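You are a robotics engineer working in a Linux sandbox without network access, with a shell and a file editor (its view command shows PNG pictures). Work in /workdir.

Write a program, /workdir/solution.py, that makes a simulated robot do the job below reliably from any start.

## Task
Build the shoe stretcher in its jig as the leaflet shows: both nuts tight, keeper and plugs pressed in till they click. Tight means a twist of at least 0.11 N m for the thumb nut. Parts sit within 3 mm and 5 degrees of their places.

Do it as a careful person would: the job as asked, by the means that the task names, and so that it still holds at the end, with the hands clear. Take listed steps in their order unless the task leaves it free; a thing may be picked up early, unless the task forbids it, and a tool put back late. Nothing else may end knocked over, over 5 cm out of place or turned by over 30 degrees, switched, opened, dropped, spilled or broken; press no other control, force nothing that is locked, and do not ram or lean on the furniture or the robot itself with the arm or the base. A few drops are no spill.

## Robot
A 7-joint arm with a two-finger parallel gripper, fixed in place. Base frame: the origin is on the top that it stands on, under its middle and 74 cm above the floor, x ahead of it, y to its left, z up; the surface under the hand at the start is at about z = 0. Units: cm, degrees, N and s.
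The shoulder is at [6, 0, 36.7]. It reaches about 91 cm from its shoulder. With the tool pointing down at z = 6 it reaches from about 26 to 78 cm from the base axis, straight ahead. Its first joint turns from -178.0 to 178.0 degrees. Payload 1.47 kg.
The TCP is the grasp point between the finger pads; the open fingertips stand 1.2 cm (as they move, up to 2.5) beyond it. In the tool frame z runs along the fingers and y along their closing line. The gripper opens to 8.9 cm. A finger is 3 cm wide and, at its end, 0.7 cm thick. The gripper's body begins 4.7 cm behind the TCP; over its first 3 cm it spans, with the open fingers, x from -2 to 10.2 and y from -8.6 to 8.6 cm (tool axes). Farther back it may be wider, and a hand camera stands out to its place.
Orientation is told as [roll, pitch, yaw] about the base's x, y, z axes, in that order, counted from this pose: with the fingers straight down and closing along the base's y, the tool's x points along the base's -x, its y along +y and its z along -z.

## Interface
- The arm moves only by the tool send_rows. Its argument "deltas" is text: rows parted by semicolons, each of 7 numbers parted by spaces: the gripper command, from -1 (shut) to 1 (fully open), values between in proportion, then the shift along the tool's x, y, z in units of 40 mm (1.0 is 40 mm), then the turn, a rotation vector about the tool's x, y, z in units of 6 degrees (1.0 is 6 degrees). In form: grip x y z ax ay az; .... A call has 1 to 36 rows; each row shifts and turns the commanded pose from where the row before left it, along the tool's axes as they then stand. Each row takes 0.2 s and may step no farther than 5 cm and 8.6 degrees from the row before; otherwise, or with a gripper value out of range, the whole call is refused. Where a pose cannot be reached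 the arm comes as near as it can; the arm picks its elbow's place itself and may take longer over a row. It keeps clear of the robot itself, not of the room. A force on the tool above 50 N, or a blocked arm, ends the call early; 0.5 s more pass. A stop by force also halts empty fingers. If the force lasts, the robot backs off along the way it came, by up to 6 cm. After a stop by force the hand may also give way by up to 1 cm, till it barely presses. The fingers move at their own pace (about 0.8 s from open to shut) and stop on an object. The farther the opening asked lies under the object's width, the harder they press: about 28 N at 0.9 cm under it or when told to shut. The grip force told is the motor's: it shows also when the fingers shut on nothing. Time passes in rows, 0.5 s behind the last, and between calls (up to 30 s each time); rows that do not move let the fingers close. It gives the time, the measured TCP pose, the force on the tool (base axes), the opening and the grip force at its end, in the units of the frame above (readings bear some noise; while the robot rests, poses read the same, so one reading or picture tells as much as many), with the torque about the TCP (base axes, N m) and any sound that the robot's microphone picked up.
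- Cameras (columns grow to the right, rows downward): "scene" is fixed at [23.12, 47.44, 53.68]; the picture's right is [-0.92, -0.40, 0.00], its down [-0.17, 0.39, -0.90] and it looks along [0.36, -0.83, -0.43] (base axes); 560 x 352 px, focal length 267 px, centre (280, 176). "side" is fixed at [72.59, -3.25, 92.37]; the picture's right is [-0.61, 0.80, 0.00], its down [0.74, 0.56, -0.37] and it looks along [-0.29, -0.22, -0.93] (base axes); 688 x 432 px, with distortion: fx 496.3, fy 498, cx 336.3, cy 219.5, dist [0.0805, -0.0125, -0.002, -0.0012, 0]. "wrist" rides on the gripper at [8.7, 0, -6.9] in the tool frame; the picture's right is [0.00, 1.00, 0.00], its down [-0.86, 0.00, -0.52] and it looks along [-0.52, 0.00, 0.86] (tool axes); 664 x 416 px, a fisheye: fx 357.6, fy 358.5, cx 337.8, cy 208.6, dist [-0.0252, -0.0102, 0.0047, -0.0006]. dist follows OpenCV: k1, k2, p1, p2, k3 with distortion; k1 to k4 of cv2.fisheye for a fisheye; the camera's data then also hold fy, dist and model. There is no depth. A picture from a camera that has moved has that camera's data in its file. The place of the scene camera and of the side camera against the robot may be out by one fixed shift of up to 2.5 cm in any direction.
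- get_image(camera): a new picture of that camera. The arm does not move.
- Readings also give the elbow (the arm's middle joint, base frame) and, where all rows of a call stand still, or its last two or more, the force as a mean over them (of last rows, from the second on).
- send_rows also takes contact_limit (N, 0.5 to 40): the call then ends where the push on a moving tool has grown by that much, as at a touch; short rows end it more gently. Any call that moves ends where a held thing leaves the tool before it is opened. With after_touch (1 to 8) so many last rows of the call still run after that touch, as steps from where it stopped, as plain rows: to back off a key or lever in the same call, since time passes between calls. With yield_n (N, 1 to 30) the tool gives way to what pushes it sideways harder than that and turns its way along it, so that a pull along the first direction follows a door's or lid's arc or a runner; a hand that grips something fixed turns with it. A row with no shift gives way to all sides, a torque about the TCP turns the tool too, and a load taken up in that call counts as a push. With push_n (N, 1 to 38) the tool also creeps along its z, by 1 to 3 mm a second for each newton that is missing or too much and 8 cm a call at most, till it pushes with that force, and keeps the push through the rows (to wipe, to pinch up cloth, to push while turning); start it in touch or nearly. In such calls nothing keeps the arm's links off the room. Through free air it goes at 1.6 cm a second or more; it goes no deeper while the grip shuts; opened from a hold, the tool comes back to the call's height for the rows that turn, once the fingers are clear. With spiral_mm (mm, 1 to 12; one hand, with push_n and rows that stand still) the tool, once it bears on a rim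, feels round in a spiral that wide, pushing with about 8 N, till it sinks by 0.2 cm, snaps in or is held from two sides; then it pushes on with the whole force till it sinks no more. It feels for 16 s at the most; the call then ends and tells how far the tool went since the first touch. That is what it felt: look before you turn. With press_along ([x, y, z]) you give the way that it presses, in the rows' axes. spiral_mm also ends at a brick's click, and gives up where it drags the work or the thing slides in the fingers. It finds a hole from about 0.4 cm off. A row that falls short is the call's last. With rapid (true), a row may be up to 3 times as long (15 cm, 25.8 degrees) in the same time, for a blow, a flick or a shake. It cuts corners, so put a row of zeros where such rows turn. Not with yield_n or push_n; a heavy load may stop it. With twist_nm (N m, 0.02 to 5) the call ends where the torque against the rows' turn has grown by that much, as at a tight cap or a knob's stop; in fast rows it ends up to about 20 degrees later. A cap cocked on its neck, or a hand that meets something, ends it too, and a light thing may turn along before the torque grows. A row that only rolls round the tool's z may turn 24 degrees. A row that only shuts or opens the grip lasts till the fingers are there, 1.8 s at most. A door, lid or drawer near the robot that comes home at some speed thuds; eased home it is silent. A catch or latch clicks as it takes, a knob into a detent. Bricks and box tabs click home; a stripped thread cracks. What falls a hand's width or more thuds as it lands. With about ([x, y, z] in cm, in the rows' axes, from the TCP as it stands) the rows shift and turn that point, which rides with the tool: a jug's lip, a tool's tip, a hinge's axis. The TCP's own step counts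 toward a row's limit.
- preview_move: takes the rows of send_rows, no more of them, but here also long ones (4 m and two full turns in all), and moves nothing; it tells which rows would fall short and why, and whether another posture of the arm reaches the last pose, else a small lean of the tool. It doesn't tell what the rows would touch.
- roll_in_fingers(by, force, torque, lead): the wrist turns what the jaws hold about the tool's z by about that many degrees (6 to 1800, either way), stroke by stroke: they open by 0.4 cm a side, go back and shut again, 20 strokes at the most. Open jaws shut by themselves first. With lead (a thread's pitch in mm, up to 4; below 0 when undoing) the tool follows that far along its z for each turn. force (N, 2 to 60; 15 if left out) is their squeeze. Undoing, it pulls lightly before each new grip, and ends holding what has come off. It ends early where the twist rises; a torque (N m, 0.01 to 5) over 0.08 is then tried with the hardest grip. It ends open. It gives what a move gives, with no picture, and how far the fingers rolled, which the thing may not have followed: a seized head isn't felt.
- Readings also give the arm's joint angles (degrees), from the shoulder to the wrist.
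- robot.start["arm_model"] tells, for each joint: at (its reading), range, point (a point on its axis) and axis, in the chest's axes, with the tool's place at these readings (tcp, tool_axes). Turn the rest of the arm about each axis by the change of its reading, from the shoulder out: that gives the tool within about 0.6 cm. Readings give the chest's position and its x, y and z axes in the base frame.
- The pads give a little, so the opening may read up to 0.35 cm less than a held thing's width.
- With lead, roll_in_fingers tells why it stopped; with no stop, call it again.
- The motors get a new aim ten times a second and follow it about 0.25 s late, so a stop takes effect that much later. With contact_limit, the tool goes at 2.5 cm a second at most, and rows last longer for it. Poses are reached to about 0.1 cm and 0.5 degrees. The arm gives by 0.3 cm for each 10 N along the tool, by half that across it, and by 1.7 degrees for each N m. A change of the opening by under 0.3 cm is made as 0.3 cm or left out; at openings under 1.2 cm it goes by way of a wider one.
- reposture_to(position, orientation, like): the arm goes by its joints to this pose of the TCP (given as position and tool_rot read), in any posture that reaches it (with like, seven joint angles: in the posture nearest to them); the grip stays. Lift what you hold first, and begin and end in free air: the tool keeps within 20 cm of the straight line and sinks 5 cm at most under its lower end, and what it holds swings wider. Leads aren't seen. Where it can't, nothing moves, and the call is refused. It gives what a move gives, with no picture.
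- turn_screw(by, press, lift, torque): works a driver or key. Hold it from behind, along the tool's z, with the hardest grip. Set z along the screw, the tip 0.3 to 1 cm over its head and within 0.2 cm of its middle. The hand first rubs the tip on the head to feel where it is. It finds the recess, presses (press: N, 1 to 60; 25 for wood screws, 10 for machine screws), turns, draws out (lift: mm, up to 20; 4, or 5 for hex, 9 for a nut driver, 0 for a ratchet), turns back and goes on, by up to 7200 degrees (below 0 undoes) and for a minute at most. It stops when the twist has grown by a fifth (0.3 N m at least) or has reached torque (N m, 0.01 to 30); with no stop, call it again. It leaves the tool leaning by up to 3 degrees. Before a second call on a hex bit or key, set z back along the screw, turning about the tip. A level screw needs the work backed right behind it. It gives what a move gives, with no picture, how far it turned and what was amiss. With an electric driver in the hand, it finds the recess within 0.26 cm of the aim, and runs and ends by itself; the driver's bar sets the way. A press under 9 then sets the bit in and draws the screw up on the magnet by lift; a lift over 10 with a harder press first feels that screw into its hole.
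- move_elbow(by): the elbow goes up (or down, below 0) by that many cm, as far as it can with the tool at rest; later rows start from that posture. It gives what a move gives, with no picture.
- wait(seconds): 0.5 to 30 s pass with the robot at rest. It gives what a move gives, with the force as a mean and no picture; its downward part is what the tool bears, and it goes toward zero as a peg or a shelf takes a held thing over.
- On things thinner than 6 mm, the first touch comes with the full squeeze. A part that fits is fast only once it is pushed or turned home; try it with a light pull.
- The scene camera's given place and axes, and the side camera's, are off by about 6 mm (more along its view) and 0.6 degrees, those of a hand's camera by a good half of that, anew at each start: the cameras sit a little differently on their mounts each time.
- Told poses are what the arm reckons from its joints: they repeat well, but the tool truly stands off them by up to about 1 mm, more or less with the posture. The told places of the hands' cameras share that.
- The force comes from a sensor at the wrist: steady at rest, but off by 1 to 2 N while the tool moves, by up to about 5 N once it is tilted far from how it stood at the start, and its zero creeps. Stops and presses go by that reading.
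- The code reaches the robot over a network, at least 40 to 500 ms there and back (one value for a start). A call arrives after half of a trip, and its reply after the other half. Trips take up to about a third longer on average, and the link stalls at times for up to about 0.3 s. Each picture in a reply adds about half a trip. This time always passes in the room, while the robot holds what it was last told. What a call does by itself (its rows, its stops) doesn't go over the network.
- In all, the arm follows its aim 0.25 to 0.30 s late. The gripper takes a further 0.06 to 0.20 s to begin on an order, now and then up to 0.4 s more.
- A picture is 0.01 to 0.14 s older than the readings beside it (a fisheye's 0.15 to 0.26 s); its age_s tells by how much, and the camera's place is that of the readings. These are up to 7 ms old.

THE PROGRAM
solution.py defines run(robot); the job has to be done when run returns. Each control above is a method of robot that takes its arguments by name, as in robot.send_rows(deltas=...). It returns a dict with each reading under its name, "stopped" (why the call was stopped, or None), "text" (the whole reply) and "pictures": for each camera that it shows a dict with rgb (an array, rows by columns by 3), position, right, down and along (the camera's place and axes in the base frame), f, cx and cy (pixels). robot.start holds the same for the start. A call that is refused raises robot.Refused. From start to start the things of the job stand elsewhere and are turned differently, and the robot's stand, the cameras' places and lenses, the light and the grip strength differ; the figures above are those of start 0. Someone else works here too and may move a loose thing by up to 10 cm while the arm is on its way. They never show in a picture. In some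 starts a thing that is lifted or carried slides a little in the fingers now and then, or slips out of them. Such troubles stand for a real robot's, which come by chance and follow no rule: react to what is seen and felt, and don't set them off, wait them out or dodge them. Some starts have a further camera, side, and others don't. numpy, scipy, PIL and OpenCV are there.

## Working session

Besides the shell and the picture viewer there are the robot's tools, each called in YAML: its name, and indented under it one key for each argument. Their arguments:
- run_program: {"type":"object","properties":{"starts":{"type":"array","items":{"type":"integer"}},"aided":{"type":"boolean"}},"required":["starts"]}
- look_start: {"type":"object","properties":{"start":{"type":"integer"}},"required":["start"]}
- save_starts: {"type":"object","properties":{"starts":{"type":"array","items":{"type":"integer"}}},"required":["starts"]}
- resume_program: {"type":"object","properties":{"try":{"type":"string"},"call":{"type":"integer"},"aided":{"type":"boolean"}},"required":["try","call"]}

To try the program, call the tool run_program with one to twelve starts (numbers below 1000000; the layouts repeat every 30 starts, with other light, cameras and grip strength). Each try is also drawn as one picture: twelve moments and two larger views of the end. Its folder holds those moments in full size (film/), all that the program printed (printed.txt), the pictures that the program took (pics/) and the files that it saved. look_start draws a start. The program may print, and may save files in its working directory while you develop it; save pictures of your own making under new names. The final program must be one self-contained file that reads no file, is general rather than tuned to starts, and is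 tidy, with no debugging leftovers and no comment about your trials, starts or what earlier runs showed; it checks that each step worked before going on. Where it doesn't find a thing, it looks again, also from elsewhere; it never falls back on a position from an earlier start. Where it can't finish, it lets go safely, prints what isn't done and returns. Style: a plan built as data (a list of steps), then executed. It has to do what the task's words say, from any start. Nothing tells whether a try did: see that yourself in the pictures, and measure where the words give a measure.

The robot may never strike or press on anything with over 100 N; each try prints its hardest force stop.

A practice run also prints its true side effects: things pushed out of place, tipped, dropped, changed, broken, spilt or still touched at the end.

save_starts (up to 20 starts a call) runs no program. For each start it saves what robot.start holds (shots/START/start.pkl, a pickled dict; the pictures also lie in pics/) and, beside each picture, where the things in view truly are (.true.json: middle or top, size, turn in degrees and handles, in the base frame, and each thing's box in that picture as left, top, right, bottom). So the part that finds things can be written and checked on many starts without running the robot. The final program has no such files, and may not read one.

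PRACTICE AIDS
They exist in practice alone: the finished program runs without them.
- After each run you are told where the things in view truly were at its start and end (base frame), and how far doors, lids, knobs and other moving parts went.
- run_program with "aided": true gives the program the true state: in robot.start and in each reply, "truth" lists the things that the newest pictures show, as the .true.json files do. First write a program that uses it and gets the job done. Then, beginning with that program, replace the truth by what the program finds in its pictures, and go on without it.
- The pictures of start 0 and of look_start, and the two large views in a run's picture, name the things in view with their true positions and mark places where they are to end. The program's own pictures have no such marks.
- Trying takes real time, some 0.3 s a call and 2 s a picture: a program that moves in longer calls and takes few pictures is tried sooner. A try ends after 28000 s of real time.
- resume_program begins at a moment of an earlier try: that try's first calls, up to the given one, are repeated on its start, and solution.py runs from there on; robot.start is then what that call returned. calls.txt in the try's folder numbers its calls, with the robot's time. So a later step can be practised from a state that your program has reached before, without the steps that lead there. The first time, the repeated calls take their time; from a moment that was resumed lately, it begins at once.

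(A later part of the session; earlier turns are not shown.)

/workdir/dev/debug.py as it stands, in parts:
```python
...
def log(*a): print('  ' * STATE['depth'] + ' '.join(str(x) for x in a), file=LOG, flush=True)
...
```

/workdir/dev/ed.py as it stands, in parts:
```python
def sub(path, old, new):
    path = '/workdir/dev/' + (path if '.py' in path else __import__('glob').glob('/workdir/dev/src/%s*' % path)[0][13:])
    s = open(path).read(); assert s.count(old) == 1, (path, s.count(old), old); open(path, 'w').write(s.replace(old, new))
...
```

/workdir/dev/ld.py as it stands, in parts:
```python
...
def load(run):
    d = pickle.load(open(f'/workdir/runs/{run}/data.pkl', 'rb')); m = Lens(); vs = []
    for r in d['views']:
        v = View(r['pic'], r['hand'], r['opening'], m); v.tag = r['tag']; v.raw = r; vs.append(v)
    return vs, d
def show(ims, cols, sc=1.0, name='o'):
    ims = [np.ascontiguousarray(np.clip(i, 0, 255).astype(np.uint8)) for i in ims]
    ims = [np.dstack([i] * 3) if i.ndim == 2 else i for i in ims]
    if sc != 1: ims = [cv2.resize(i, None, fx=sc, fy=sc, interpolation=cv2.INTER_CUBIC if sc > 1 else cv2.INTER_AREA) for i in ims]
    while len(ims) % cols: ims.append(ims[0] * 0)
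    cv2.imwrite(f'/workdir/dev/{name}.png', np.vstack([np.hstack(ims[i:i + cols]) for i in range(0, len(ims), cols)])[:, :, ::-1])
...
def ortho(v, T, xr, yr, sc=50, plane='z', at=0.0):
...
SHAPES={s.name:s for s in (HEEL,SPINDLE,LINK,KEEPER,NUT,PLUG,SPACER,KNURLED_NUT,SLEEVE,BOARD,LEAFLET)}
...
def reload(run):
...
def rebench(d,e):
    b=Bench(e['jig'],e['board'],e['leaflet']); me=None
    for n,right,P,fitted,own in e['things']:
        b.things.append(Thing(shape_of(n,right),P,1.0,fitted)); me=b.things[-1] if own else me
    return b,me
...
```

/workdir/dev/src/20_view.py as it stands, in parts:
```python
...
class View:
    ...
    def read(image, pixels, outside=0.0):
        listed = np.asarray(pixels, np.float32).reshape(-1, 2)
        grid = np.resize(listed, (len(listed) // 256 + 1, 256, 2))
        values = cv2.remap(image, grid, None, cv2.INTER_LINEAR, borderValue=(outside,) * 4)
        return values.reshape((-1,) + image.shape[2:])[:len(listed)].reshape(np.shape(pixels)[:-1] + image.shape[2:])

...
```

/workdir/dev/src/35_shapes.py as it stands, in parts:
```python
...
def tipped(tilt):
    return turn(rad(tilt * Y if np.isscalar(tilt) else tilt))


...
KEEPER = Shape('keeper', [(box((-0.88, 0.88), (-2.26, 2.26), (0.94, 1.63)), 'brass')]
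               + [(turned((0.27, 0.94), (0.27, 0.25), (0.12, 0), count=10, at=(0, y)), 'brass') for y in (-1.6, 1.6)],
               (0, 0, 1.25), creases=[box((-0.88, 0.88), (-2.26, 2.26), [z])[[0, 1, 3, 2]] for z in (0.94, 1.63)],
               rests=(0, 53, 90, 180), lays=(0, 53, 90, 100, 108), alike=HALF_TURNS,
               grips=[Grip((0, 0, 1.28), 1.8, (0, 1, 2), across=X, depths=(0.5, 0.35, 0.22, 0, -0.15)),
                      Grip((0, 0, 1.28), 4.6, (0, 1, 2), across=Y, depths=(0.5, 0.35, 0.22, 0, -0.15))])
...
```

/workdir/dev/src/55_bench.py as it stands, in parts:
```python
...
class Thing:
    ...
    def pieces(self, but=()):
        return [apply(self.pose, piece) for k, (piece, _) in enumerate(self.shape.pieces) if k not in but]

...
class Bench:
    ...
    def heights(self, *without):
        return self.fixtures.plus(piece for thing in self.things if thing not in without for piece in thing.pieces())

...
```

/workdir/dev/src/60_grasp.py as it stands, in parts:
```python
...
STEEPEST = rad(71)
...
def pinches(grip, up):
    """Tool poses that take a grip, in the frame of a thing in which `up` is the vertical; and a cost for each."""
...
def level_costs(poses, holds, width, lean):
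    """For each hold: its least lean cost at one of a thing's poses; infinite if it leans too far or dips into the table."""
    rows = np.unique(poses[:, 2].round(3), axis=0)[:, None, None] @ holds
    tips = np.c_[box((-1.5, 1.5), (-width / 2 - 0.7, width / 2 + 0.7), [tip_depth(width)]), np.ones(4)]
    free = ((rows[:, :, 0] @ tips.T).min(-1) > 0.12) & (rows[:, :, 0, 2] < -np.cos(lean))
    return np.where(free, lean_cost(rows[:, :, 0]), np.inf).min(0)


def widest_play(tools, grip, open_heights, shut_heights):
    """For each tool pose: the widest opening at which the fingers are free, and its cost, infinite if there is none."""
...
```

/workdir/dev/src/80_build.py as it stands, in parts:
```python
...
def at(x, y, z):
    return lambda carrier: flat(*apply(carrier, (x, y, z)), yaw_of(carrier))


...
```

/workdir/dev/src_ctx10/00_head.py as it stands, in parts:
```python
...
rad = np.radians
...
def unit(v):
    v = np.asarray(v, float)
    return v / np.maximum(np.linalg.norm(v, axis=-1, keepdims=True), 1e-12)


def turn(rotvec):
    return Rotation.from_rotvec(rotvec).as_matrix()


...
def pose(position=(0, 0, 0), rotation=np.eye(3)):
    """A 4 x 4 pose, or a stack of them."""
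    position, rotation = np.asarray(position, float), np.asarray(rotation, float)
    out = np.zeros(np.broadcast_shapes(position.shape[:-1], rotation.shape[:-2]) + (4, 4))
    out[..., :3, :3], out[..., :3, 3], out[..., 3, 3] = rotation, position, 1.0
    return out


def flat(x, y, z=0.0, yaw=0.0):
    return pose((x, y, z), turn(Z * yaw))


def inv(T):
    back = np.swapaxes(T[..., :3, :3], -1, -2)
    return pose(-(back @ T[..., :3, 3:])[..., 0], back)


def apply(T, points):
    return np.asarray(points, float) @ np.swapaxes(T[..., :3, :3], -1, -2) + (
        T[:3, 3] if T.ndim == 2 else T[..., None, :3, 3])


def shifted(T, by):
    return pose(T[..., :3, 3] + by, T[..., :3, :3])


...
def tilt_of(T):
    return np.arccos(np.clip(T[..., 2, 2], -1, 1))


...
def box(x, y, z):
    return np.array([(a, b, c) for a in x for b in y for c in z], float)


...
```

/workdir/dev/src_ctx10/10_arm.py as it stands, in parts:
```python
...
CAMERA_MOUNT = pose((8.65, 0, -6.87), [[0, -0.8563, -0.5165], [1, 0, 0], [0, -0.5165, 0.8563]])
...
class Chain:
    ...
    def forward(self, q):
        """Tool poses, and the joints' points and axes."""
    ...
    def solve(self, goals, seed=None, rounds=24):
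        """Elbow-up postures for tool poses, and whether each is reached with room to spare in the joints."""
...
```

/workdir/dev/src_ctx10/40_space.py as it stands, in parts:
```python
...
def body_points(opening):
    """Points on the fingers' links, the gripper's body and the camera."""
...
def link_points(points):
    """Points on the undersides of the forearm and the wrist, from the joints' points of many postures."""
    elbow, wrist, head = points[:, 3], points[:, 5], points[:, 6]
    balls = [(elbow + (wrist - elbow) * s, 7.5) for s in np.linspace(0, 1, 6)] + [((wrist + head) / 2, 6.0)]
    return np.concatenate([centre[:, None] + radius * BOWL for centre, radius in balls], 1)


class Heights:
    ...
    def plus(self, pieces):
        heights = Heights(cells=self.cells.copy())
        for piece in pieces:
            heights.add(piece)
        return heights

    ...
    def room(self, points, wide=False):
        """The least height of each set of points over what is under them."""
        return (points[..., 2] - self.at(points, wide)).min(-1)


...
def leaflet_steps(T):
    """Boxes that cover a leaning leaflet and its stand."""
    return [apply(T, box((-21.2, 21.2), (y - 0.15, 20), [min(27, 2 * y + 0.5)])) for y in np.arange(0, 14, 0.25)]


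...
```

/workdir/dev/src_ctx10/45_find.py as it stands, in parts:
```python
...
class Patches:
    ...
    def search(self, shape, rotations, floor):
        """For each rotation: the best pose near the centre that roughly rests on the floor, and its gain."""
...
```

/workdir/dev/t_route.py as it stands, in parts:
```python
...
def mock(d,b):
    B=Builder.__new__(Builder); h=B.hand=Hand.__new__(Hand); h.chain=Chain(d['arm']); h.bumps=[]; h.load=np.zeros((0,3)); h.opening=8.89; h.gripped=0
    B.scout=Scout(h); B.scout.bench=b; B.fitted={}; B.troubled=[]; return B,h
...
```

View /workdir/dev/o.png

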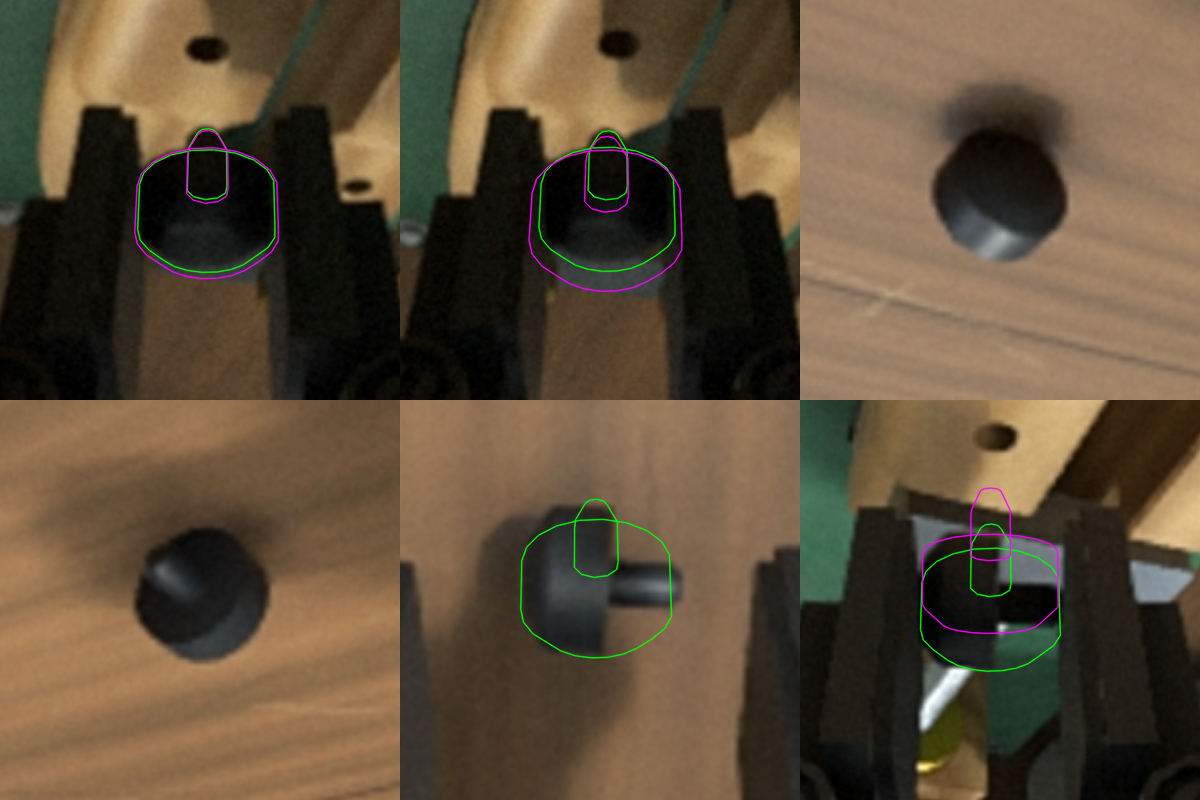

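```bash
cd /workdir/dev; export OMP_NUM_THREADS=1; grep -n "NEXT_JOB\|^WALL" -A2 src/30_jig.py | head -20; grep -n "#47[0-9]\|#48[0-9]\|> press" ../runs/031_start68/log.txt | cut -c1-260 | head -14; grep -n "#22[0-2]" ../runs/031_start68/log.txt | cut -c1-260;  awk '/> do +keeper/{c++} c==2' ../runs/031_start65/log.txt | cut -c1-200 | head -20; cat > t_x.py <<'E'
exec(open('/workdir/dev/ld.py').read())
vs,d=reload('031_start65'); a=[vs[len(vs)-1].rgb,vs[len(vs)-3].rgb]
vs,d=reload('031_start62'); a+=[vs[len(vs)-1].rgb,vs[len(vs)-3].rgb]
show([x*1.2 for x in a],2,0.9)
E
python t_x.py
```

```text
198:  > press  keeper <keeper [-11.97   0.07   5.17] y-0.2 t0.1 s0.93> [call 190, t 488]
350:  > press  left instep plug <plug [3.82 2.12 4.95] y-164.8 t0.2 s0.88> [call 375, t 1143]
364:  > press  left instep plug <plug [3.78 2.38 4.95] y-166.5 t8.5 s0.88> [call 394, t 1180]
477:    #474 send_rows {} p[22.39, -22.97, 8.82] q[-69  19  19 140 -18  53  -2] F[0.0, -0.9, 2.0] M[0.09, -0.1, -0.07] w1.88 stopped in row 3: the force on the tool passed its limit at 60 N (the readings are from after the stop) 
478:    #475 send_rows {'contact_limit': 3.0} p[22.44, -22.99, 8.77] q[-69  19  19 140 -18  53  -2] F[-0.3, -0.7, 2.5] M[0.08, -0.17, -0.08] w1.88 stopped in row 3: TOUCH 
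482:  > press  left instep plug <plug [3.29 2.09 5.34] y-120.0 t0.7 s0.89> [call 489, t 1424]
487:  > press  left instep plug <plug [3.29 2.09 5.34] y-120.0 t0.7 s0.89> [call 490, t 1425]
492:  > press  left instep plug <plug [3.29 2.09 5.34] y-120.0 t0.7 s0.89> [call 491, t 1426]
497:  > press  left instep plug <plug [3.29 2.09 5.34] y-120.0 t0.7 s0.89> [call 492, t 1428]
502:  > press  left instep plug <plug [3.29 2.09 5.34] y-120.0 t0.7 s0.89> [call 493, t 1429]
507:  > press  left instep plug <plug [3.29 2.09 5.34] y-120.0 t0.7 s0.89> [call 494, t 1430]
512:  > press  left instep plug <plug [3.29 2.09 5.34] y-120.0 t0.7 s0.89> [call 495, t 1431]
517:  > press  left instep plug <plug [3.29 2.09 5.34] y-120.0 t0.7 s0.89> [call 496, t 1432]
230:    #221 send_rows {'contact_limit': 3.0} p[19.5, -31.22, 6.55] q[-52  15 -11 154  10  11 -72] F[-0.3, -0.9, -0.3] M[0.14, -0.05, 0.0] w1.80 stopped in row 14: the force on the tool passed its limit at 50 N (the readings are from after the stop) 
> do  keeper [call 200, t 508]
  > inspect  <keeper [38.87 21.85  1.69] y-41.0 t179.9 s0.69> [call 200, t 508]
    #202 reposture_to  p[48.77, -53.58, 19.44] q[ -52   56    0   53    6   73 -115] F[0.1, -0.3, 0.1] M[0.04, 0.02, 0.0] w8.88  
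    view 50 q [ -41.   54.  -14.   90.  -21.   19. -118.]
    view 51 q [-45.  58. -27.  80.  64.  50.  77.]
    notice_small - <knurled nut [42.62 18.48  0.08] y89.9 t0.0 s0.55>
    notice_small + <knurled nut [42.76 18.4  -0.05] y96.2 t0.5 s0.65>  TRUE knurled nut d[ 0.05 -0.18 -0.05] dyaw 96.4 tilt 0
  < inspect True <keeper [38.29 22.42  0.14] y-41.0 t53.1 s0.89> TRUE brass keeper d[ 0.03 -0.19 -0.07] dyaw 0.2 tilt 51
  < choose_grasp None
  < choose_grasp None
  < choose_grasp None
  < choose_grasp None
  > put_aside  <keeper [38.29 22.42  0.14] y-41.0 t53.1 s0.89>  [call 207, t 528]
    < choose_grasp None
    < choose_grasp None
    > nudge  <keeper [38.29 22.42  0.14] y-41.0 t53.1 s0.89> [call 207, t 528]
    TROUBLE no way to take the keeper
  TROUBLE no way to take the keeper
> recover  [call 207, t 528]
  #210 reposture_to  p[41.39, -57.78, 15.69] q[-63  45  -1  84  35  44  91] F[-0.1, 0.0, -0.1] M[0.0, -0.02, -0.01] w8.88  
```

View /workdir/dev/o.png

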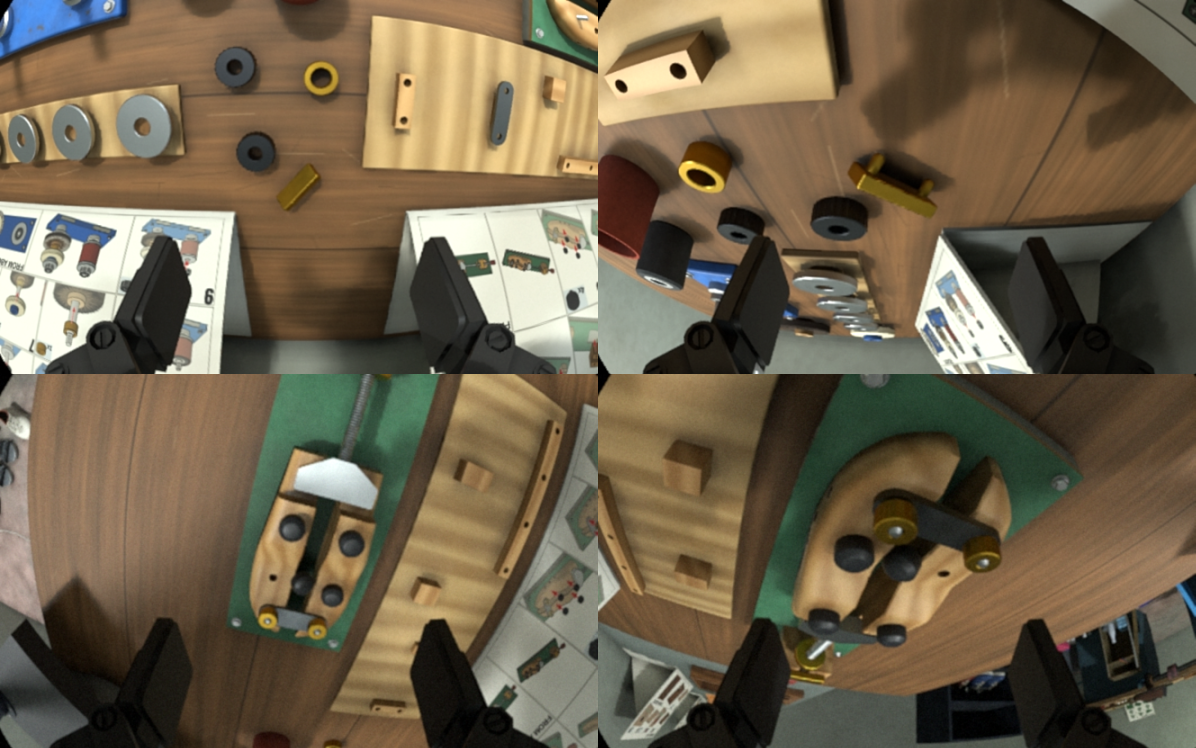

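```bash
cd /workdir/dev; export OMP_NUM_THREADS=1; cat src/40_space.py; cat src/10_arm.py | sed -n 1,30p
```

```text
# ---------------------------------------------------------------- free space

def filled(corners, step):
    """Points on the edges and faces of a box given by its 8 corners, in the order of box()."""
    c = corners.reshape(2, 2, 2, 3)
    counts = [max(2, math.ceil(np.linalg.norm(e - c[0, 0, 0]) / step) + 1) for e in (c[1, 0, 0], c[0, 1, 0], c[0, 0, 1])]
    share = np.stack(np.meshgrid(*(np.linspace(0, 1, n) for n in counts), indexing='ij'), -1).reshape(-1, 3)
    share = share[((share == 0) | (share == 1)).any(1)]
    weights = np.stack([1 - share, share], -1)
    return np.einsum('ni,nj,nk,ijkd->nd', weights[:, 0], weights[:, 1], weights[:, 2], c)


def finger_points(opening, narrowest=None, margin=0.1):
    """Points on the fingers, which taper to their ends, over the way that they close from `opening` to `narrowest`."""
    inner = (opening if narrowest is None else narrowest) / 2
    half, tip = opening / 2, max(tip_depth(opening), tip_depth(2 * inner))
    across, outer = (-1.5 - margin, 1.5 + margin), half + 0.7 + margin
    end = box(across, (inner, outer), (tip, tip - 1.5))
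    end[[3, 7], 1] += 0.3
    points = np.r_[filled(end, 0.4), filled(box(across, (inner, outer + 0.6), (tip - 1.5, tip - 4.0)), 0.8)]
    return np.r_[points, points * (1, -1, 1)]


def body_points(opening):
    """Points on the fingers' links, the gripper's body and the camera."""
    half, tip = opening / 2, tip_depth(opening)
    return np.concatenate([filled(box((-1.6, 1.6), (-half - 2.2, half + 2.2), (tip - 4.0, tip - 5.6)), 1.6),
                           filled(box((-2, 2), (-half - 4.2, half + 4.2), (tip - 5.9, -8.0)), 1.8),
                           filled(box((6.8, 10.4), (-2.2, 2.2), (-4.7, -10.0)), 1.8),
                           filled(box((3.0, 9.0), (-1.2, 1.2), (-8.5, -13.0)), 1.8),
                           filled(box((-3.0, 3.0), (-6.0, 6.0), (-8.0, -11.0)), 2.0)]
                          + [ring(4.8, z, 14) for z in np.arange(-11, -26, -2.5)])


BOWL = np.r_[ring(1.0, 0, 12), ring(0.87, -0.5, 10), ring(0.5, -0.87, 6), [-Z]]


def link_points(points):
    """Points on the undersides of the forearm and the wrist, from the joints' points of many postures."""
    elbow, wrist, head = points[:, 3], points[:, 5], points[:, 6]
    balls = [(elbow + (wrist - elbow) * s, 7.5) for s in np.linspace(0, 1, 6)] + [((wrist + head) / 2, 6.0)]
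    return np.concatenate([centre[:, None] + radius * BOWL for centre, radius in balls], 1)


class Heights:
    """The height of whatever stands at each spot of the bench."""

    CORNER, CELL, SHAPE = np.array([-40.0, -90.0]), 0.125, (1440, 1200)

    def __init__(self, floor=0.0, cells=None):
        self.cells = np.full(self.SHAPE, floor, np.float32) if cells is None else cells
        self.coarse = None

    def plus(self, pieces):
        heights = Heights(cells=self.cells.copy())
        for piece in pieces:
            heights.add(piece)
        return heights

    def add(self, points, top=None, sunk=False):
        """Enters a convex piece, as high as its highest point; sunk: a hollow with its floor at `top`."""
        hull = cv2.convexHull(np.float32((points[:, :2] - self.CORNER) / self.CELL))[:, 0]
        low = np.clip(np.floor(hull.min(0)).astype(int), 0, self.SHAPE[::-1])
        high = np.clip(np.ceil(hull.max(0)).astype(int) + 1, 0, self.SHAPE[::-1])
        patch = self.cells[low[1]:high[1], low[0]:high[0]]
        if patch.size:
            mask = np.zeros(patch.shape, np.uint8)
            cv2.fillConvexPoly(mask, np.int32((hull - low) * 16), 1, shift=4)
            top = points[:, 2].max() if top is None else top
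            patch[mask > 0] = top if sunk else np.maximum(patch[mask > 0], top)
        self.coarse = None

    def at(self, points, wide=False):
        """Heights under points; wide: the greatest within about 1 cm."""
        cells, size = self.cells, self.CELL
        if wide:
            if self.coarse is None:
                self.coarse = cv2.dilate(np.ascontiguousarray(cv2.dilate(cells, np.ones((5, 5)))[::4, ::4]), np.ones((3, 3)))
            cells, size = self.coarse, 4 * size
        index = np.rint((points[..., :2] - self.CORNER) / size).astype(int)
        return cells[np.clip(index[..., 1], 0, cells.shape[0] - 1), np.clip(index[..., 0], 0, cells.shape[1] - 1)]

    def room(self, points, wide=False):
        """The least height of each set of points over what is under them."""
        return (points[..., 2] - self.at(points, wide)).min(-1)


def in_sight(heights, points, eyes, start):
    """Whether nothing stands between points and eyes, from a distance `start` off the points on."""
    line = points[..., None, :] + unit(eyes - points)[..., None, :] * np.geomspace(start, 16, 40)[:, None]
    return (line[..., 2] > heights.at(line)).all(-1) & ~behind_stand(eyes, points)


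SWEEP = np.array([2.2, 2.2, 1, 1.6, 1, 1, 1])  # how far each joint moves the hand, against the others
POSTURES = rad([(-170, -15, 0, 45, -170, -90, -165), (170, 80, 0, 160, 170, 110, 165)])


def joint_line(a, b, step):
    """Postures on the straight way from a to b, without a."""
    count = max(1, math.ceil((abs(b - a) * SWEEP).max() / step))
    return a + (b - a) * np.arange(1, count + 1)[:, None] / count


def joint_way(ends, free):
    """Postures that join two ends and pass the test `free`, found by growing a tree from each; or None."""
    dice, trees = np.random.default_rng(0), [([end], [None]) for end in ends]

    def grow(tree, aim, most):
        nodes, parents = tree
        near = np.linalg.norm((np.array(nodes) - aim) * SWEEP, axis=1).argmin()
        line = joint_line(nodes[near], aim, rad(2))[:most]
        for part in np.split(line, np.arange(4, len(line), 12)):
            count = np.r_[free(part), False].argmin()
            if count:
                nodes.append(part[count - 1])
                parents.append(near)
                near = len(nodes) - 1
            if count < len(part):
                break
        return nodes[near]

    def branch(tree):
        nodes, parents = tree
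        chain = [len(nodes) - 1]
        while parents[chain[-1]] is not None:
            chain.append(parents[chain[-1]])
        return [nodes[k] for k in chain]

    for count in range(1200):
        first, second = trees[count % 2], trees[1 - count % 2]
        aim = np.clip(dice.choice(first[0]) + dice.normal(0, 0.5, 7) / SWEEP, *POSTURES)
        tip = grow(first, aim, 28)
        if tip is first[0][-1] and np.allclose(grow(second, tip, None), tip):
            nodes, way = branch(trees[0])[::-1] + branch(trees[1]), [ends[0]]
            while len(nodes) > 1:
                far = next(k for k in range(len(nodes) - 1, 0, -1) if k == 1 or free(joint_line(nodes[0], nodes[k], rad(2))).all())
                way, nodes = way + list(joint_line(nodes[0], nodes[far], rad(3))), nodes[far:]
            return np.array(way[1:])
    return None


def robot_stand():
    """The raised plate that carries the arm, its pedestal, the arm's own column, and the post behind it with its flange."""
    return [box(*PLATE), ring(10.0, 7.3, 24, (6, 0)), ring(6.5, 22.0, 16, (6, 0)), ring(3.0, 44.0, 12, (6, 0)),
            ring(3.0, 90.0, 12, (-10, 17)), ring(4.5, 11.5, 12, (-10, 17))]


def under_plate(points, margin=0.8):
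    """Whether any of the points lies under the raised plate, or nearly."""
    low, high = np.array(PLATE).T
    return ((points[:, :2] > low[:2] - margin) & (points[:, :2] < high[:2] + margin) & (points[:, 2:] < low[2])).all(1).any()


def leaflet_steps(T):
    """Boxes that cover a leaning leaflet and its stand."""
    return [apply(T, box((-21.2, 21.2), (y - 0.15, 20), [min(27, 2 * y + 0.5)])) for y in np.arange(0, 14, 0.25)]


# In the jig's frame: the wall behind the bench, and the things of the next job.
WALL = box((-150, 150), (43.5, 150), [200])
NEXT_JOB = [box((44.5, 95), (-5, 24), [5.5]), box((52, 95), (-8, 24), [18]), box((43, 95), (23, 50), [27])]


# ---------------------------------------------------------------- the arm

FULL_OPENING = 8.89
PLATE = ((-13.7, 13.9), (-13.0, 21.7), (7.3, 10.1))
CAMERA_MOUNT = pose((8.65, 0, -6.87), [[0, -0.8563, -0.5165], [1, 0, 0], [0, -0.5165, 0.8563]])


def tip_depth(opening):
    """How far the fingertips stand beyond the TCP at an opening."""
    swing = np.arcsin(0.6448 - (FULL_OPENING - opening) / 11.0)
    return 5.5 * np.cos(swing) - 3.0


class Chain:
    """The arm's kinematics, for many postures at a time."""

    def __init__(self, start):
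        model = start['arm_model']
        chest = np.array(start['chest position'], float)
        self.rest = rad(model['at'])
        self.low, self.high = rad(model['range']).T
        self.points = np.array(model['point']) + chest
        self.axes = unit(model['axis'])
        self.tool = pose(np.array(model['tcp']) + chest, turn(turn_of(np.array(model['tool_axes']).T)))
        self.shoulder = self.points[0]
        self.cross = np.array([np.cross(np.eye(3), a) for a in self.axes])

    def forward(self, q):
        """Tool poses, and the joints' points and axes."""
        R, t = np.broadcast_to(np.eye(3), (len(q), 3, 3)), np.zeros((len(q), 3))
```

```bash
cd /workdir/dev; export OMP_NUM_THREADS=1; cat > t_x.py <<'E'
import sys; sys.argv=['x']
exec(open('/workdir/dev/t_route.py').read())
vs,d=reload('031_start65'); e=[e for e in d['events'] if e['name']=='inspect'][-1]
b,me=rebench(d,e); B,h=mock(d,b)
J=b.jig
me.pose=[x for x in d['events'] if x['name']=='inspect'][-1]['things'][0][2]*0+me.pose
print(me.shape.name, apply(inv(J),me.middle), np.degrees(tilt_of(me.pose)), 'leaflet', apply(inv(J),b.leaflet[:3,3]), 'shoulder',apply(inv(J),h.chain.shoulder))
me.pose=J@pose((38.29,22.42,0.14),turn(Z*rad(-41))@tipped(53)); print(apply(inv(J),me.middle))
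H=b.heights(me)
for y in range(34,12,-2): print(y,' '.join('%2.0f'%H.at(apply(J,np.array([x,y,0.]))) for x in range(22,52,1)))
whole=H.plus(me.pieces())
for grip in me.shape.grips:
    holds,costs=pinches(grip,me.pose[2,:3]); costs=costs+level_costs(me.pose[None],holds,grip.width,STEEPEST); ok=np.isfinite(costs); picks=me.pose@holds[ok]
    op,tot=widest_play(picks,grip,whole,H.plus(me.pieces(grip.pieces))); f=np.isfinite(tot); picks=picks[f]
    if not len(picks): print('none'); continue
    q,reached=h.chain.solve(picks); up=h.chain.solve(shifted(picks,Z*6.),q,8)[1]
    r1=whole.room(apply(picks,body_points(grip.width+1)),True); r2=whole.room(link_points(h.chain.forward(q)[1]),True)-.5
    print(grip.width,ok.sum(),'fingers',f.sum(),'reach',reached.sum(),'up',(reached&up).sum(),'body',(reached&up&(r1>.4)).sum(),'links',(reached&up&(r2>.4)).sum(),'both',(reached&up&(r1>.4)&(r2>.4)).sum())
print(KEEPER.grips)
E
python t_x.py; grep -n "^LEAFLET\|^LEAN" -A3 src/35_shapes.py
```

```text
keeper [38.912 22.047  0.245] 179.92456772215994 leaflet [ 7.123 23.705  0.   ] shoulder [-19.059 -18.424  36.7  ]
[39.043 21.765  0.892]
34 21 21 21 20 20 20 20  0  0  0  0  0  0  0  0  0  0  0  0  0  0 27 27 27 27 27 27 27 27 27
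32 17 17 17 16 16 16 16  0  0  0  0  0  0  0  0  0  0  0  0  0  0 27 27 27 27 27 27 27 27 27
30 13 13 13 12 12 12 12  0  0  0  0  0  0  0  0  0  0  0  0  0  0 27 27 27 27 27 27 27 27 27
28  9  9  9  8  8  8  8  0  0  0  0  0  0  0  0  0  0  0  0  0  0 27 27 27 27 27 27 27 27 27
26  5  5  5  4  4  4  4  0  0  0  0  0  0  0  0  0  0  0  0  0  0 27 27 27 27 27 27 27 27 27
24  1  1  1  0  0  0  0  0  0  0  0  0  0  0  0  0  0  0  0  0  0 27 27 27 27 27 27 27 27 27
22  0  0  0  0  0  0  0  0  0  0  0  0  0  0  0  0  0  0  0  0  0  0  0  6  6  6  6  6  6  6
20  0  0  0  0  0  0  0  0  0  0  0  0  0  0  0  0  0  0  0  0  1  1  0  6  6  6  6  6  6  6
18  1  1  1  1  1  1  1  1  1  1  1  1  0  0  0  0  0  0  0  1  1  1  1  6  6  6  6  6  6  6
16  1  1  1  1  1  1  1  1  1  1  1  1  0  0  0  0  0  0  0  0  0  0  0  6  6  6  6  6  6  6
14  1  1  1  1  1  1  1  1  2  1  1  1  0  0  0  0  0  0  0  0  0  0  0  6  6  6  6  6  6  6
none
4.6 680 fingers 352 reach 296 up 296 body 0 links 220 both 0
[Grip(centre=(0, 0, 1.28), width=1.8, pieces=(0, 1, 2), across=array([1., 0., 0.]), around=None, depths=(0.5, 0.35, 0.22, 0, -0.15), rough=0.0), Grip(centre=(0, 0, 1.28), width=4.6, pieces=(0, 1, 2), across=array([0., 1., 0.]), around=None, depths=(0.5, 0.35, 0.22, 0, -0.15), rough=0.0)]
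163:LEAN = turn(X * rad(63))
164:LEAFLET = Shape('leaflet', [(box((-21, 21), (0, 9), [0]) @ LEAN.T, 'steel')], (0, 0, 0), samples=[
165-    (np.r_[box(np.arange(-20, 21, 2), [0.6], [0]), box((-20.4, 20.4), np.arange(1, 9), [0])] @ LEAN.T, 'steel', 1.0),
166-    (np.r_[box(np.arange(-20, 21, 2), [-0.6], [0]), box((-21.8, 21.8), np.arange(1, 9), [0])] @ LEAN.T, 'steel', -1.0)])
167-
```

```bash
cd /workdir/dev; export OMP_NUM_THREADS=1; cat > t_x.py <<'E'
exec(open('/workdir/dev/ld.py').read())
ims=[]
for run in sorted(glob.glob('/workdir/runs/03[01]_*')):
    vs,d=reload(run.split('/')[-1]); J=d['jig']; P=apply(J,np.array([46,24,0.])); best=None
    for k in range(len(vs)):
        r=d['views'][k]; eye=apply(r['hand'],CAMERA_MOUNT[:3,3]); al=(r['hand']@CAMERA_MOUNT)[:3,2]
        c=unit(P-eye)@al
        if c>0.8 and (best is None or np.linalg.norm(P-eye)/c**4<best[0]): best=(np.linalg.norm(P-eye)/c**4,k)
    if best and len(ims)<12:
        im=ortho(vs[best[1]],J,(36,56),(16,32),sc=15); cv2.line(im,(105,0),(105,135),(255,0,0)); cv2.line(im,(105,135),(300,135),(255,0,0)); ims.append(im)
show(ims,4)
E
python t_x.py
```

```text
(no output)
```

View /workdir/dev/o.png

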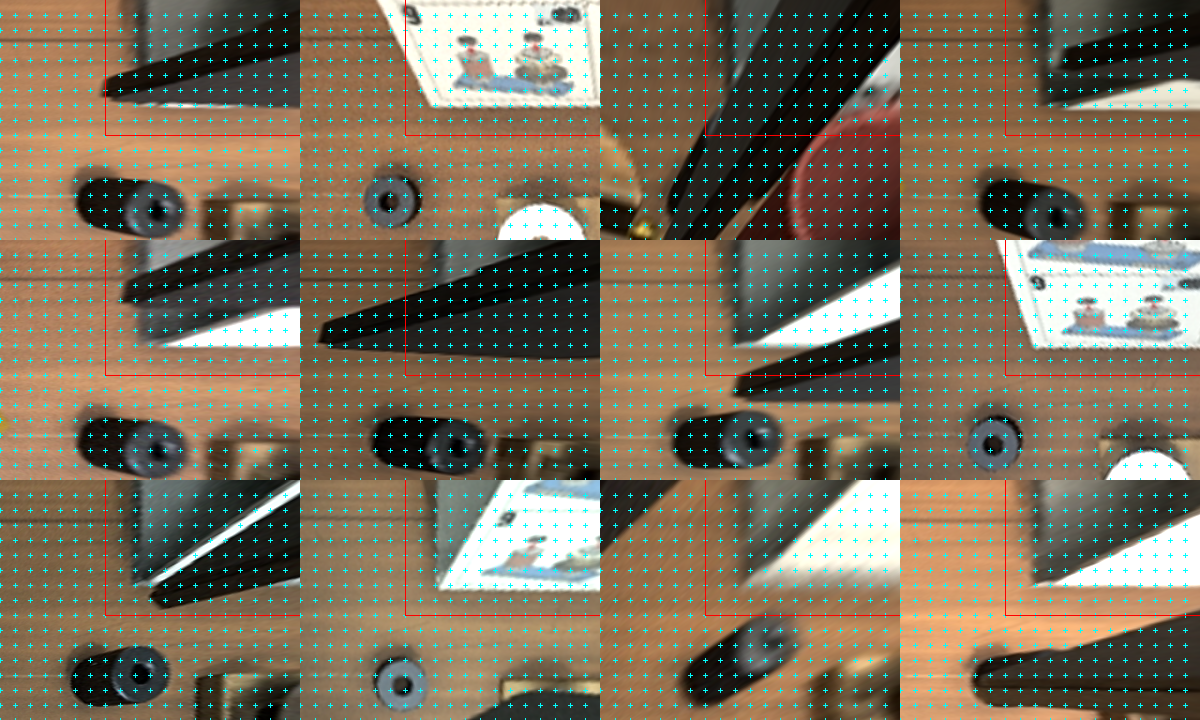

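```bash
cd /workdir/dev; export OMP_NUM_THREADS=1; python - <<'E'
from ed import *
sub('40','''NEXT_JOB = [box((44.5, 95), (-5, 24), [5.5]), box((52, 95), (-8, 24), [18]), box((43, 95), (23, 50), [27])]''','''NEXT_JOB = [box((44.5, 95), (-5, 24), [5.5]), box((52, 95), (-8, 24), [18])] + leaflet_steps(flat(65.6, 24.5))''')
E
grep -n "^def fit" -A48 src/45_find.py | sed -n 1,75p
cat > t_slid.py <<'E'
exec(open('/workdir/dev/ld.py').read())
rows=[]
for run in sorted(glob.glob('/workdir/runs/02[4-9]_*')+glob.glob('/workdir/runs/03*')):
    if not os.path.exists(run+'/data.pkl'): continue
    d=pickle.load(open(run+'/data.pkl','rb')); ev=[e for e in d['events'] if e['name']=='fit' and e['by']=='<genexpr>']
    for a,b in zip(ev[::2],ev[1::2]):
        if a['shape'] not in('plug','thumb nut','keeper'): continue
        r=d['views'][a['views'][0]]
        if not r['truth']: continue
        sh=SHAPES[a['shape']]; mid=(sh.points.min(0)+sh.points.max(0))/2; c0=apply(a['before'],mid)
        t=min([t for t in r['truth'] if a['shape'].split()[-1] in t['name']] or r['truth'],key=lambda t:np.linalg.norm(c0-t['centre'])); R=r['hand'][:3,:3]
        rows.append(dict(run=run.split('/')[-1],view=a['views'][0],shape=a['shape'],before=a['before'],true=np.array(t['centre']),tilt=t['tilt'],e0=(t['centre']-c0)@R,firm=(apply(a['after'],mid)-c0)@R,slid=(apply(b['after'],mid)-c0)@R,pic=r,mount=d['mount'],gains=d['gains']))
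pickle.dump(rows,open('/workdir/dev/slid.pkl','wb')); print(len(rows))
for r in rows:
    if np.linalg.norm(r['e0'][[0,2]])>0.3 or r['tilt']%180>6 and r['tilt']<174: print(r['run'],r['view'],r['shape'],'true',r['e0'].round(2),'tilt',r['tilt'],'firm',r['firm'].round(2),'slid',r['slid'].round(2))
E
timeout 500 python t_slid.py
```

```text
79:def fit(shape, T, views, spread=LOOSE, reaches=(0.6, 0.35, 0.2, 0.12), axes=np.eye(3)):
80-    """Refines a pose, held to the given one by `spread` along and about `axes`. Also gives the share of marks that agree."""
81-    start = T
82-    prior = np.kron(np.eye(2), axes.T) / np.asarray(spread)[:, None]
83-    agreed = 0.0
84-    for reach in reaches:
85-        centre, rows = apply(T, shape.centre), []
86-        for view in views:
87-            for marks, worth in ((list(edge_marks(shape, T, view, reach)), 16.0), (list(hole_marks(shape.holes, T, view, reach)), None)):
88-                if marks:
89-                    points, found, normals, clarity = (np.concatenate(part) for part in zip(*marks))
90-                    points = apply(T, points)
91-                    pixels = view.project(points)
92-                    slope = np.stack([((view.project(points + 0.01 * e) - pixels) * normals).sum(1) / 0.01 for e in np.eye(3)], 1)
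93-                    weight = np.full(len(points), min(1.0, worth / len(points)) if worth else 2.0)
94-                    rows.append((np.c_[slope, np.cross(points - centre, slope)], ((found - pixels) * normals).sum(1), clarity,
95-                                 weight, np.full(len(points), view.scale(centre))))
96-        if not rows:
97-            return T, 0.0
98-        J, miss, clarity, weight, scale = (np.concatenate(part) for part in zip(*rows))
99-        gone = np.r_[centre - apply(start, shape.centre), turn_of(T[:3, :3] @ start[:3, :3].T)]
100-        noise, step = np.hypot(0.35, 0.025 * scale), np.zeros(6)
101-        for tolerance in np.maximum(np.array([1.0, 0.6, 0.35, 0.25])[:, None] * reach * scale, 1.5 * noise):
102-            w = weight * clarity / noise ** 2 / (1 + ((miss - J @ step) / tolerance) ** 2) ** 1.5
103-            step = np.linalg.solve(J.T @ (J * w[:, None]) + prior.T @ prior, J.T @ (w * miss) - prior.T @ prior @ gone)
104-        T = pose(centre + step[:3], turn(step[3:])) @ shifted(T, -centre)
105-        agreed = np.average(np.minimum(1, 1.6 * clarity) * soft(6 - 2 * abs(miss - J @ step) / noise), weights=weight)
106-    return T, agreed
107-
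108-
109-def likeness(shape, poses, views):
110-    """How well the pictures show a shape's sample colours and holes, for each pose."""
111-    score = 0.0
112-    for points, layer, weight in shape.samples + [(hole[None], 'spot', 2.0 / len(shape.holes)) for hole in shape.holes]:
113-        world = apply(poses, points)
114-        values = np.array([view.value(layer, world, np.nan) for view in views])
115-        count = np.isfinite(values).sum(0)
116-        score = score + weight * ((np.nansum(values, 0) + 0.1) / (count + 0.3)).mean(-1)
117-    return score
118-
119-
120-def peaks(image, least, apart):
121-    """Pixels of the local maxima of an image, highest first."""
122-    rows, cols = np.nonzero((image >= cv2.dilate(image, np.ones((apart, apart), np.uint8))) & (image > least))
123-    return np.c_[cols, rows][np.argsort(-image[rows, cols])].astype(float)
124-
125-
126-def blobs(view, colour, hidden=()):
127-    """Pixels in the middle of patches of a colour that are at least the size of a nut."""
--
412:def fit_spindle(T, views, rolls=(0, -25, 25, -50, 50)):
413-    """Refines the spindle's pose from several rolls about its rod."""
414-    fits = [fit(SPINDLE, T @ pose(rotation=turn(X * rad(roll))), views, reaches=(0.5, 0.3, 0.2, 0.12)) for roll in rolls]
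415-    return max(fits, key=lambda entry: entry[1] - 0.03 * tilt_of(entry[0]))
416-
417-
418-def find_fixture(shape, jig, views, xs, ys):
419-    """The pose of the board or the leaflet, which stand near a given place beside the jig."""
420-    x, y, yaw = (v.ravel() for v in np.meshgrid(xs, ys, rad([-4.5, -3, -1.5, 0, 1.5, 3, 4.5])))
421-    poses = jig @ pose(np.c_[x, y, 0 * x], turn(yaw[:, None] * Z))
422-    scores = likeness(shape, poses, views)
423-    if scores.max() < 0.4:
424-        return None
425-    return fit(shape, poses[scores.argmax()], views, np.r_[1, 1, 0.01, 1e-4, 1e-4, 0.05], (0.8, 0.5, 0.3))[0]
426-
427-
428-def spot_small(shapes, views, scene, wanted):
429-    """All small things of one colour that the pictures show at wanted places, as (shape, pose, agreement)."""
430-    points = []
431-    for view in sorted(views, key=lambda view: view.eye[2]):
432-        rays = view.at_height(blobs(view, shapes[0].colour, scene.hidden)[:, None], np.arange(7.5, 0, -0.15))
433-        over = rays[..., 2] - scene.floor.at(rays)
434-        low, open_air = over < 0.75 * shapes[0].centre[2] + 0.1, np.minimum.accumulate(over, 1) > -0.3
435-        near = rays[:, 1:][low[:, 1:] & ~low[:, :-1] & open_air[:, :-1]]
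436-        points.append(near[wanted(near) & view.sees(near) & (np.linalg.norm(near - view.eye, axis=1) < 62)])
315
025_start22 98 plug true [-0.14 -0.1   0.3 ] tilt 1 firm [ 0.16 -0.    0.17] slid [ 0.03 -0.    0.33]
025_start27 49 keeper true [-0.12  0.09  0.45] tilt 4 firm [ 0.09 -0.    0.1 ] slid [ 0.27 -0.    0.29]
029_start45 83 plug true [-0.12 -0.06 -0.3 ] tilt 94 firm [-0.01  0.   -0.01] slid [ 0.03  0.01 -0.28]
030_start45 78 plug true [ 0.01  0.03 -0.24] tilt 97 firm [-0.01  0.   -0.  ] slid [ 0.01 -0.   -0.02]
030_start45 79 plug true [ 0.06 -0.06 -0.13] tilt 95 firm [-0.01  0.01 -0.01] slid [-0.18  0.    0.13]
030_start45 80 plug true [-0.04 -0.07 -0.03] tilt 93 firm [-0.    0.01  0.01] slid [-0.24  0.    0.21]
030_start53 206 plug true [-0.32 -0.01 -0.18] tilt 158 firm [0.03 0.01 0.03] slid [0.02 0.   0.04]
030_start56 106 plug true [-0.29  0.09 -0.11] tilt 111 firm [0.03 0.01 0.03] slid [0.07 0.   0.01]
030_start56 107 plug true [-0.39  0.11 -0.16] tilt 112 firm [ 0.01 -0.   -0.  ] slid [ 0.52 -0.01 -0.43]
030_start56 149 plug true [-0.11 -0.16 -0.38] tilt 130 firm [-0.02 -0.01 -0.01] slid [-0.18 -0.    0.37]
030_start58 50 thumb nut true [0.11 0.03 0.1 ] tilt 173 firm [ 0.14 -0.    0.16] slid [0.14 0.   0.32]
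031_start60 90 plug true [-0.22 -0.07  0.33] tilt 0 firm [0.17 0.   0.16] slid [-0.02  0.01  0.42]
031_start62 73 plug true [-0.48  0.01  0.36] tilt 3 firm [ 0.   -0.    0.01] slid [ 0.78 -0.01 -1.01]
031_start68 65 plug true [-0.21  0.03 -0.16] tilt 95 firm [0.01 0.   0.01] slid [ 0.18 -0.    0.44]
```

```bash
cd /workdir/dev; export OMP_NUM_THREADS=1; cat > t_pre.py <<'E'
import re,glob,collections,numpy as np
rows=[]
for f in sorted(glob.glob('/workdir/runs/02[4-9]_*/log.txt')+glob.glob('/workdir/runs/03*/log.txt')):
    L=open(f).read().splitlines()
    for i,l in enumerate(L):
        m=re.match(r'\s*> take\s+<(plug|thumb nut|keeper) .*? t([\d.]+) s([\d.]+)',l)
        if not m: continue
        for s in L[i+1:i+8]:
            mm=re.search(r'fit .*agreed ([\d.]+) .* T (.*?) d\[(.*?)\] .*tilt (\d+)',s)
            if mm:
                t=float(m[2]); tt=int(mm[4]); dd=np.linalg.norm([float(x) for x in mm[3].split()])
                bad=(min(abs(t-tt),abs(180-t-tt) if m[1]=='thumb nut' else 999)>12) or dd>0.6
                rows.append((m[1],float(mm[1]),bad,t,tt,round(dd,2),float(m[3]),f.split('/')[-2])); break
for sh in ('plug','thumb nut','keeper'):
    r=[x for x in rows if x[0]==sh]; print(sh,len(r),'good pct',np.percentile([x[1] for x in r if not x[2]],(1,3,5,10,25,50)).round(2))
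    for x in r:
        if x[2]: print('   ',x)
E
python t_pre.py
```

```text
plug 308 good pct [0.46 0.59 0.7  0.75 0.83 0.9 ]
    ('plug', 0.44, True, 51.0, 148, np.float64(0.13), 0.45, '024_start15')
    ('plug', 0.43, True, 93.0, 49, np.float64(0.42), 0.57, '024_start20')
    ('plug', 0.75, True, 179.9, 0, np.float64(0.57), 0.77, '025_start27')
    ('plug', 0.4, True, 51.0, 147, np.float64(0.23), 0.51, '029_start45')
    ('plug', 0.54, True, 63.7, 153, np.float64(0.28), 0.51, '029_start45')
    ('plug', 0.59, True, 51.0, 147, np.float64(0.2), 0.49, '030_start45')
    ('plug', 0.37, True, 114.6, 180, np.float64(0.22), 0.65, '030_start53')
    ('plug', 0.19, True, 0.0, 158, np.float64(0.43), 0.52, '030_start53')
    ('plug', 0.6, True, 31.4, 93, np.float64(0.33), 0.61, '030_start56')
    ('plug', 0.55, True, 54.3, 93, np.float64(0.31), 0.63, '030_start56')
    ('plug', 0.41, True, 51.0, 93, np.float64(0.34), 0.72, '030_start56')
    ('plug', 0.55, True, 92.9, 50, np.float64(0.31), 0.54, '031_start61')
    ('plug', 0.24, True, 0.0, 94, np.float64(5.57), 0.93, '031_start63')
    ('plug', 0.58, np.True_, 92.9, 93, np.float64(0.75), 0.91, '031_start63')
    ('plug', 0.49, True, 38.1, 93, np.float64(0.25), 0.88, '031_start68')
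thumb nut 91 good pct [0.71 0.75 0.79 0.83 0.89 0.92]
keeper 69 good pct [0.68 0.73 0.74 0.75 0.88 0.94]
    ('keeper', 0.71, True, 179.7, 0, np.float64(0.74), 0.69, '030_start56')
    ('keeper', 0.0, np.True_, 0.0, 0, np.float64(4.82), 0.86, '031_start69')
```

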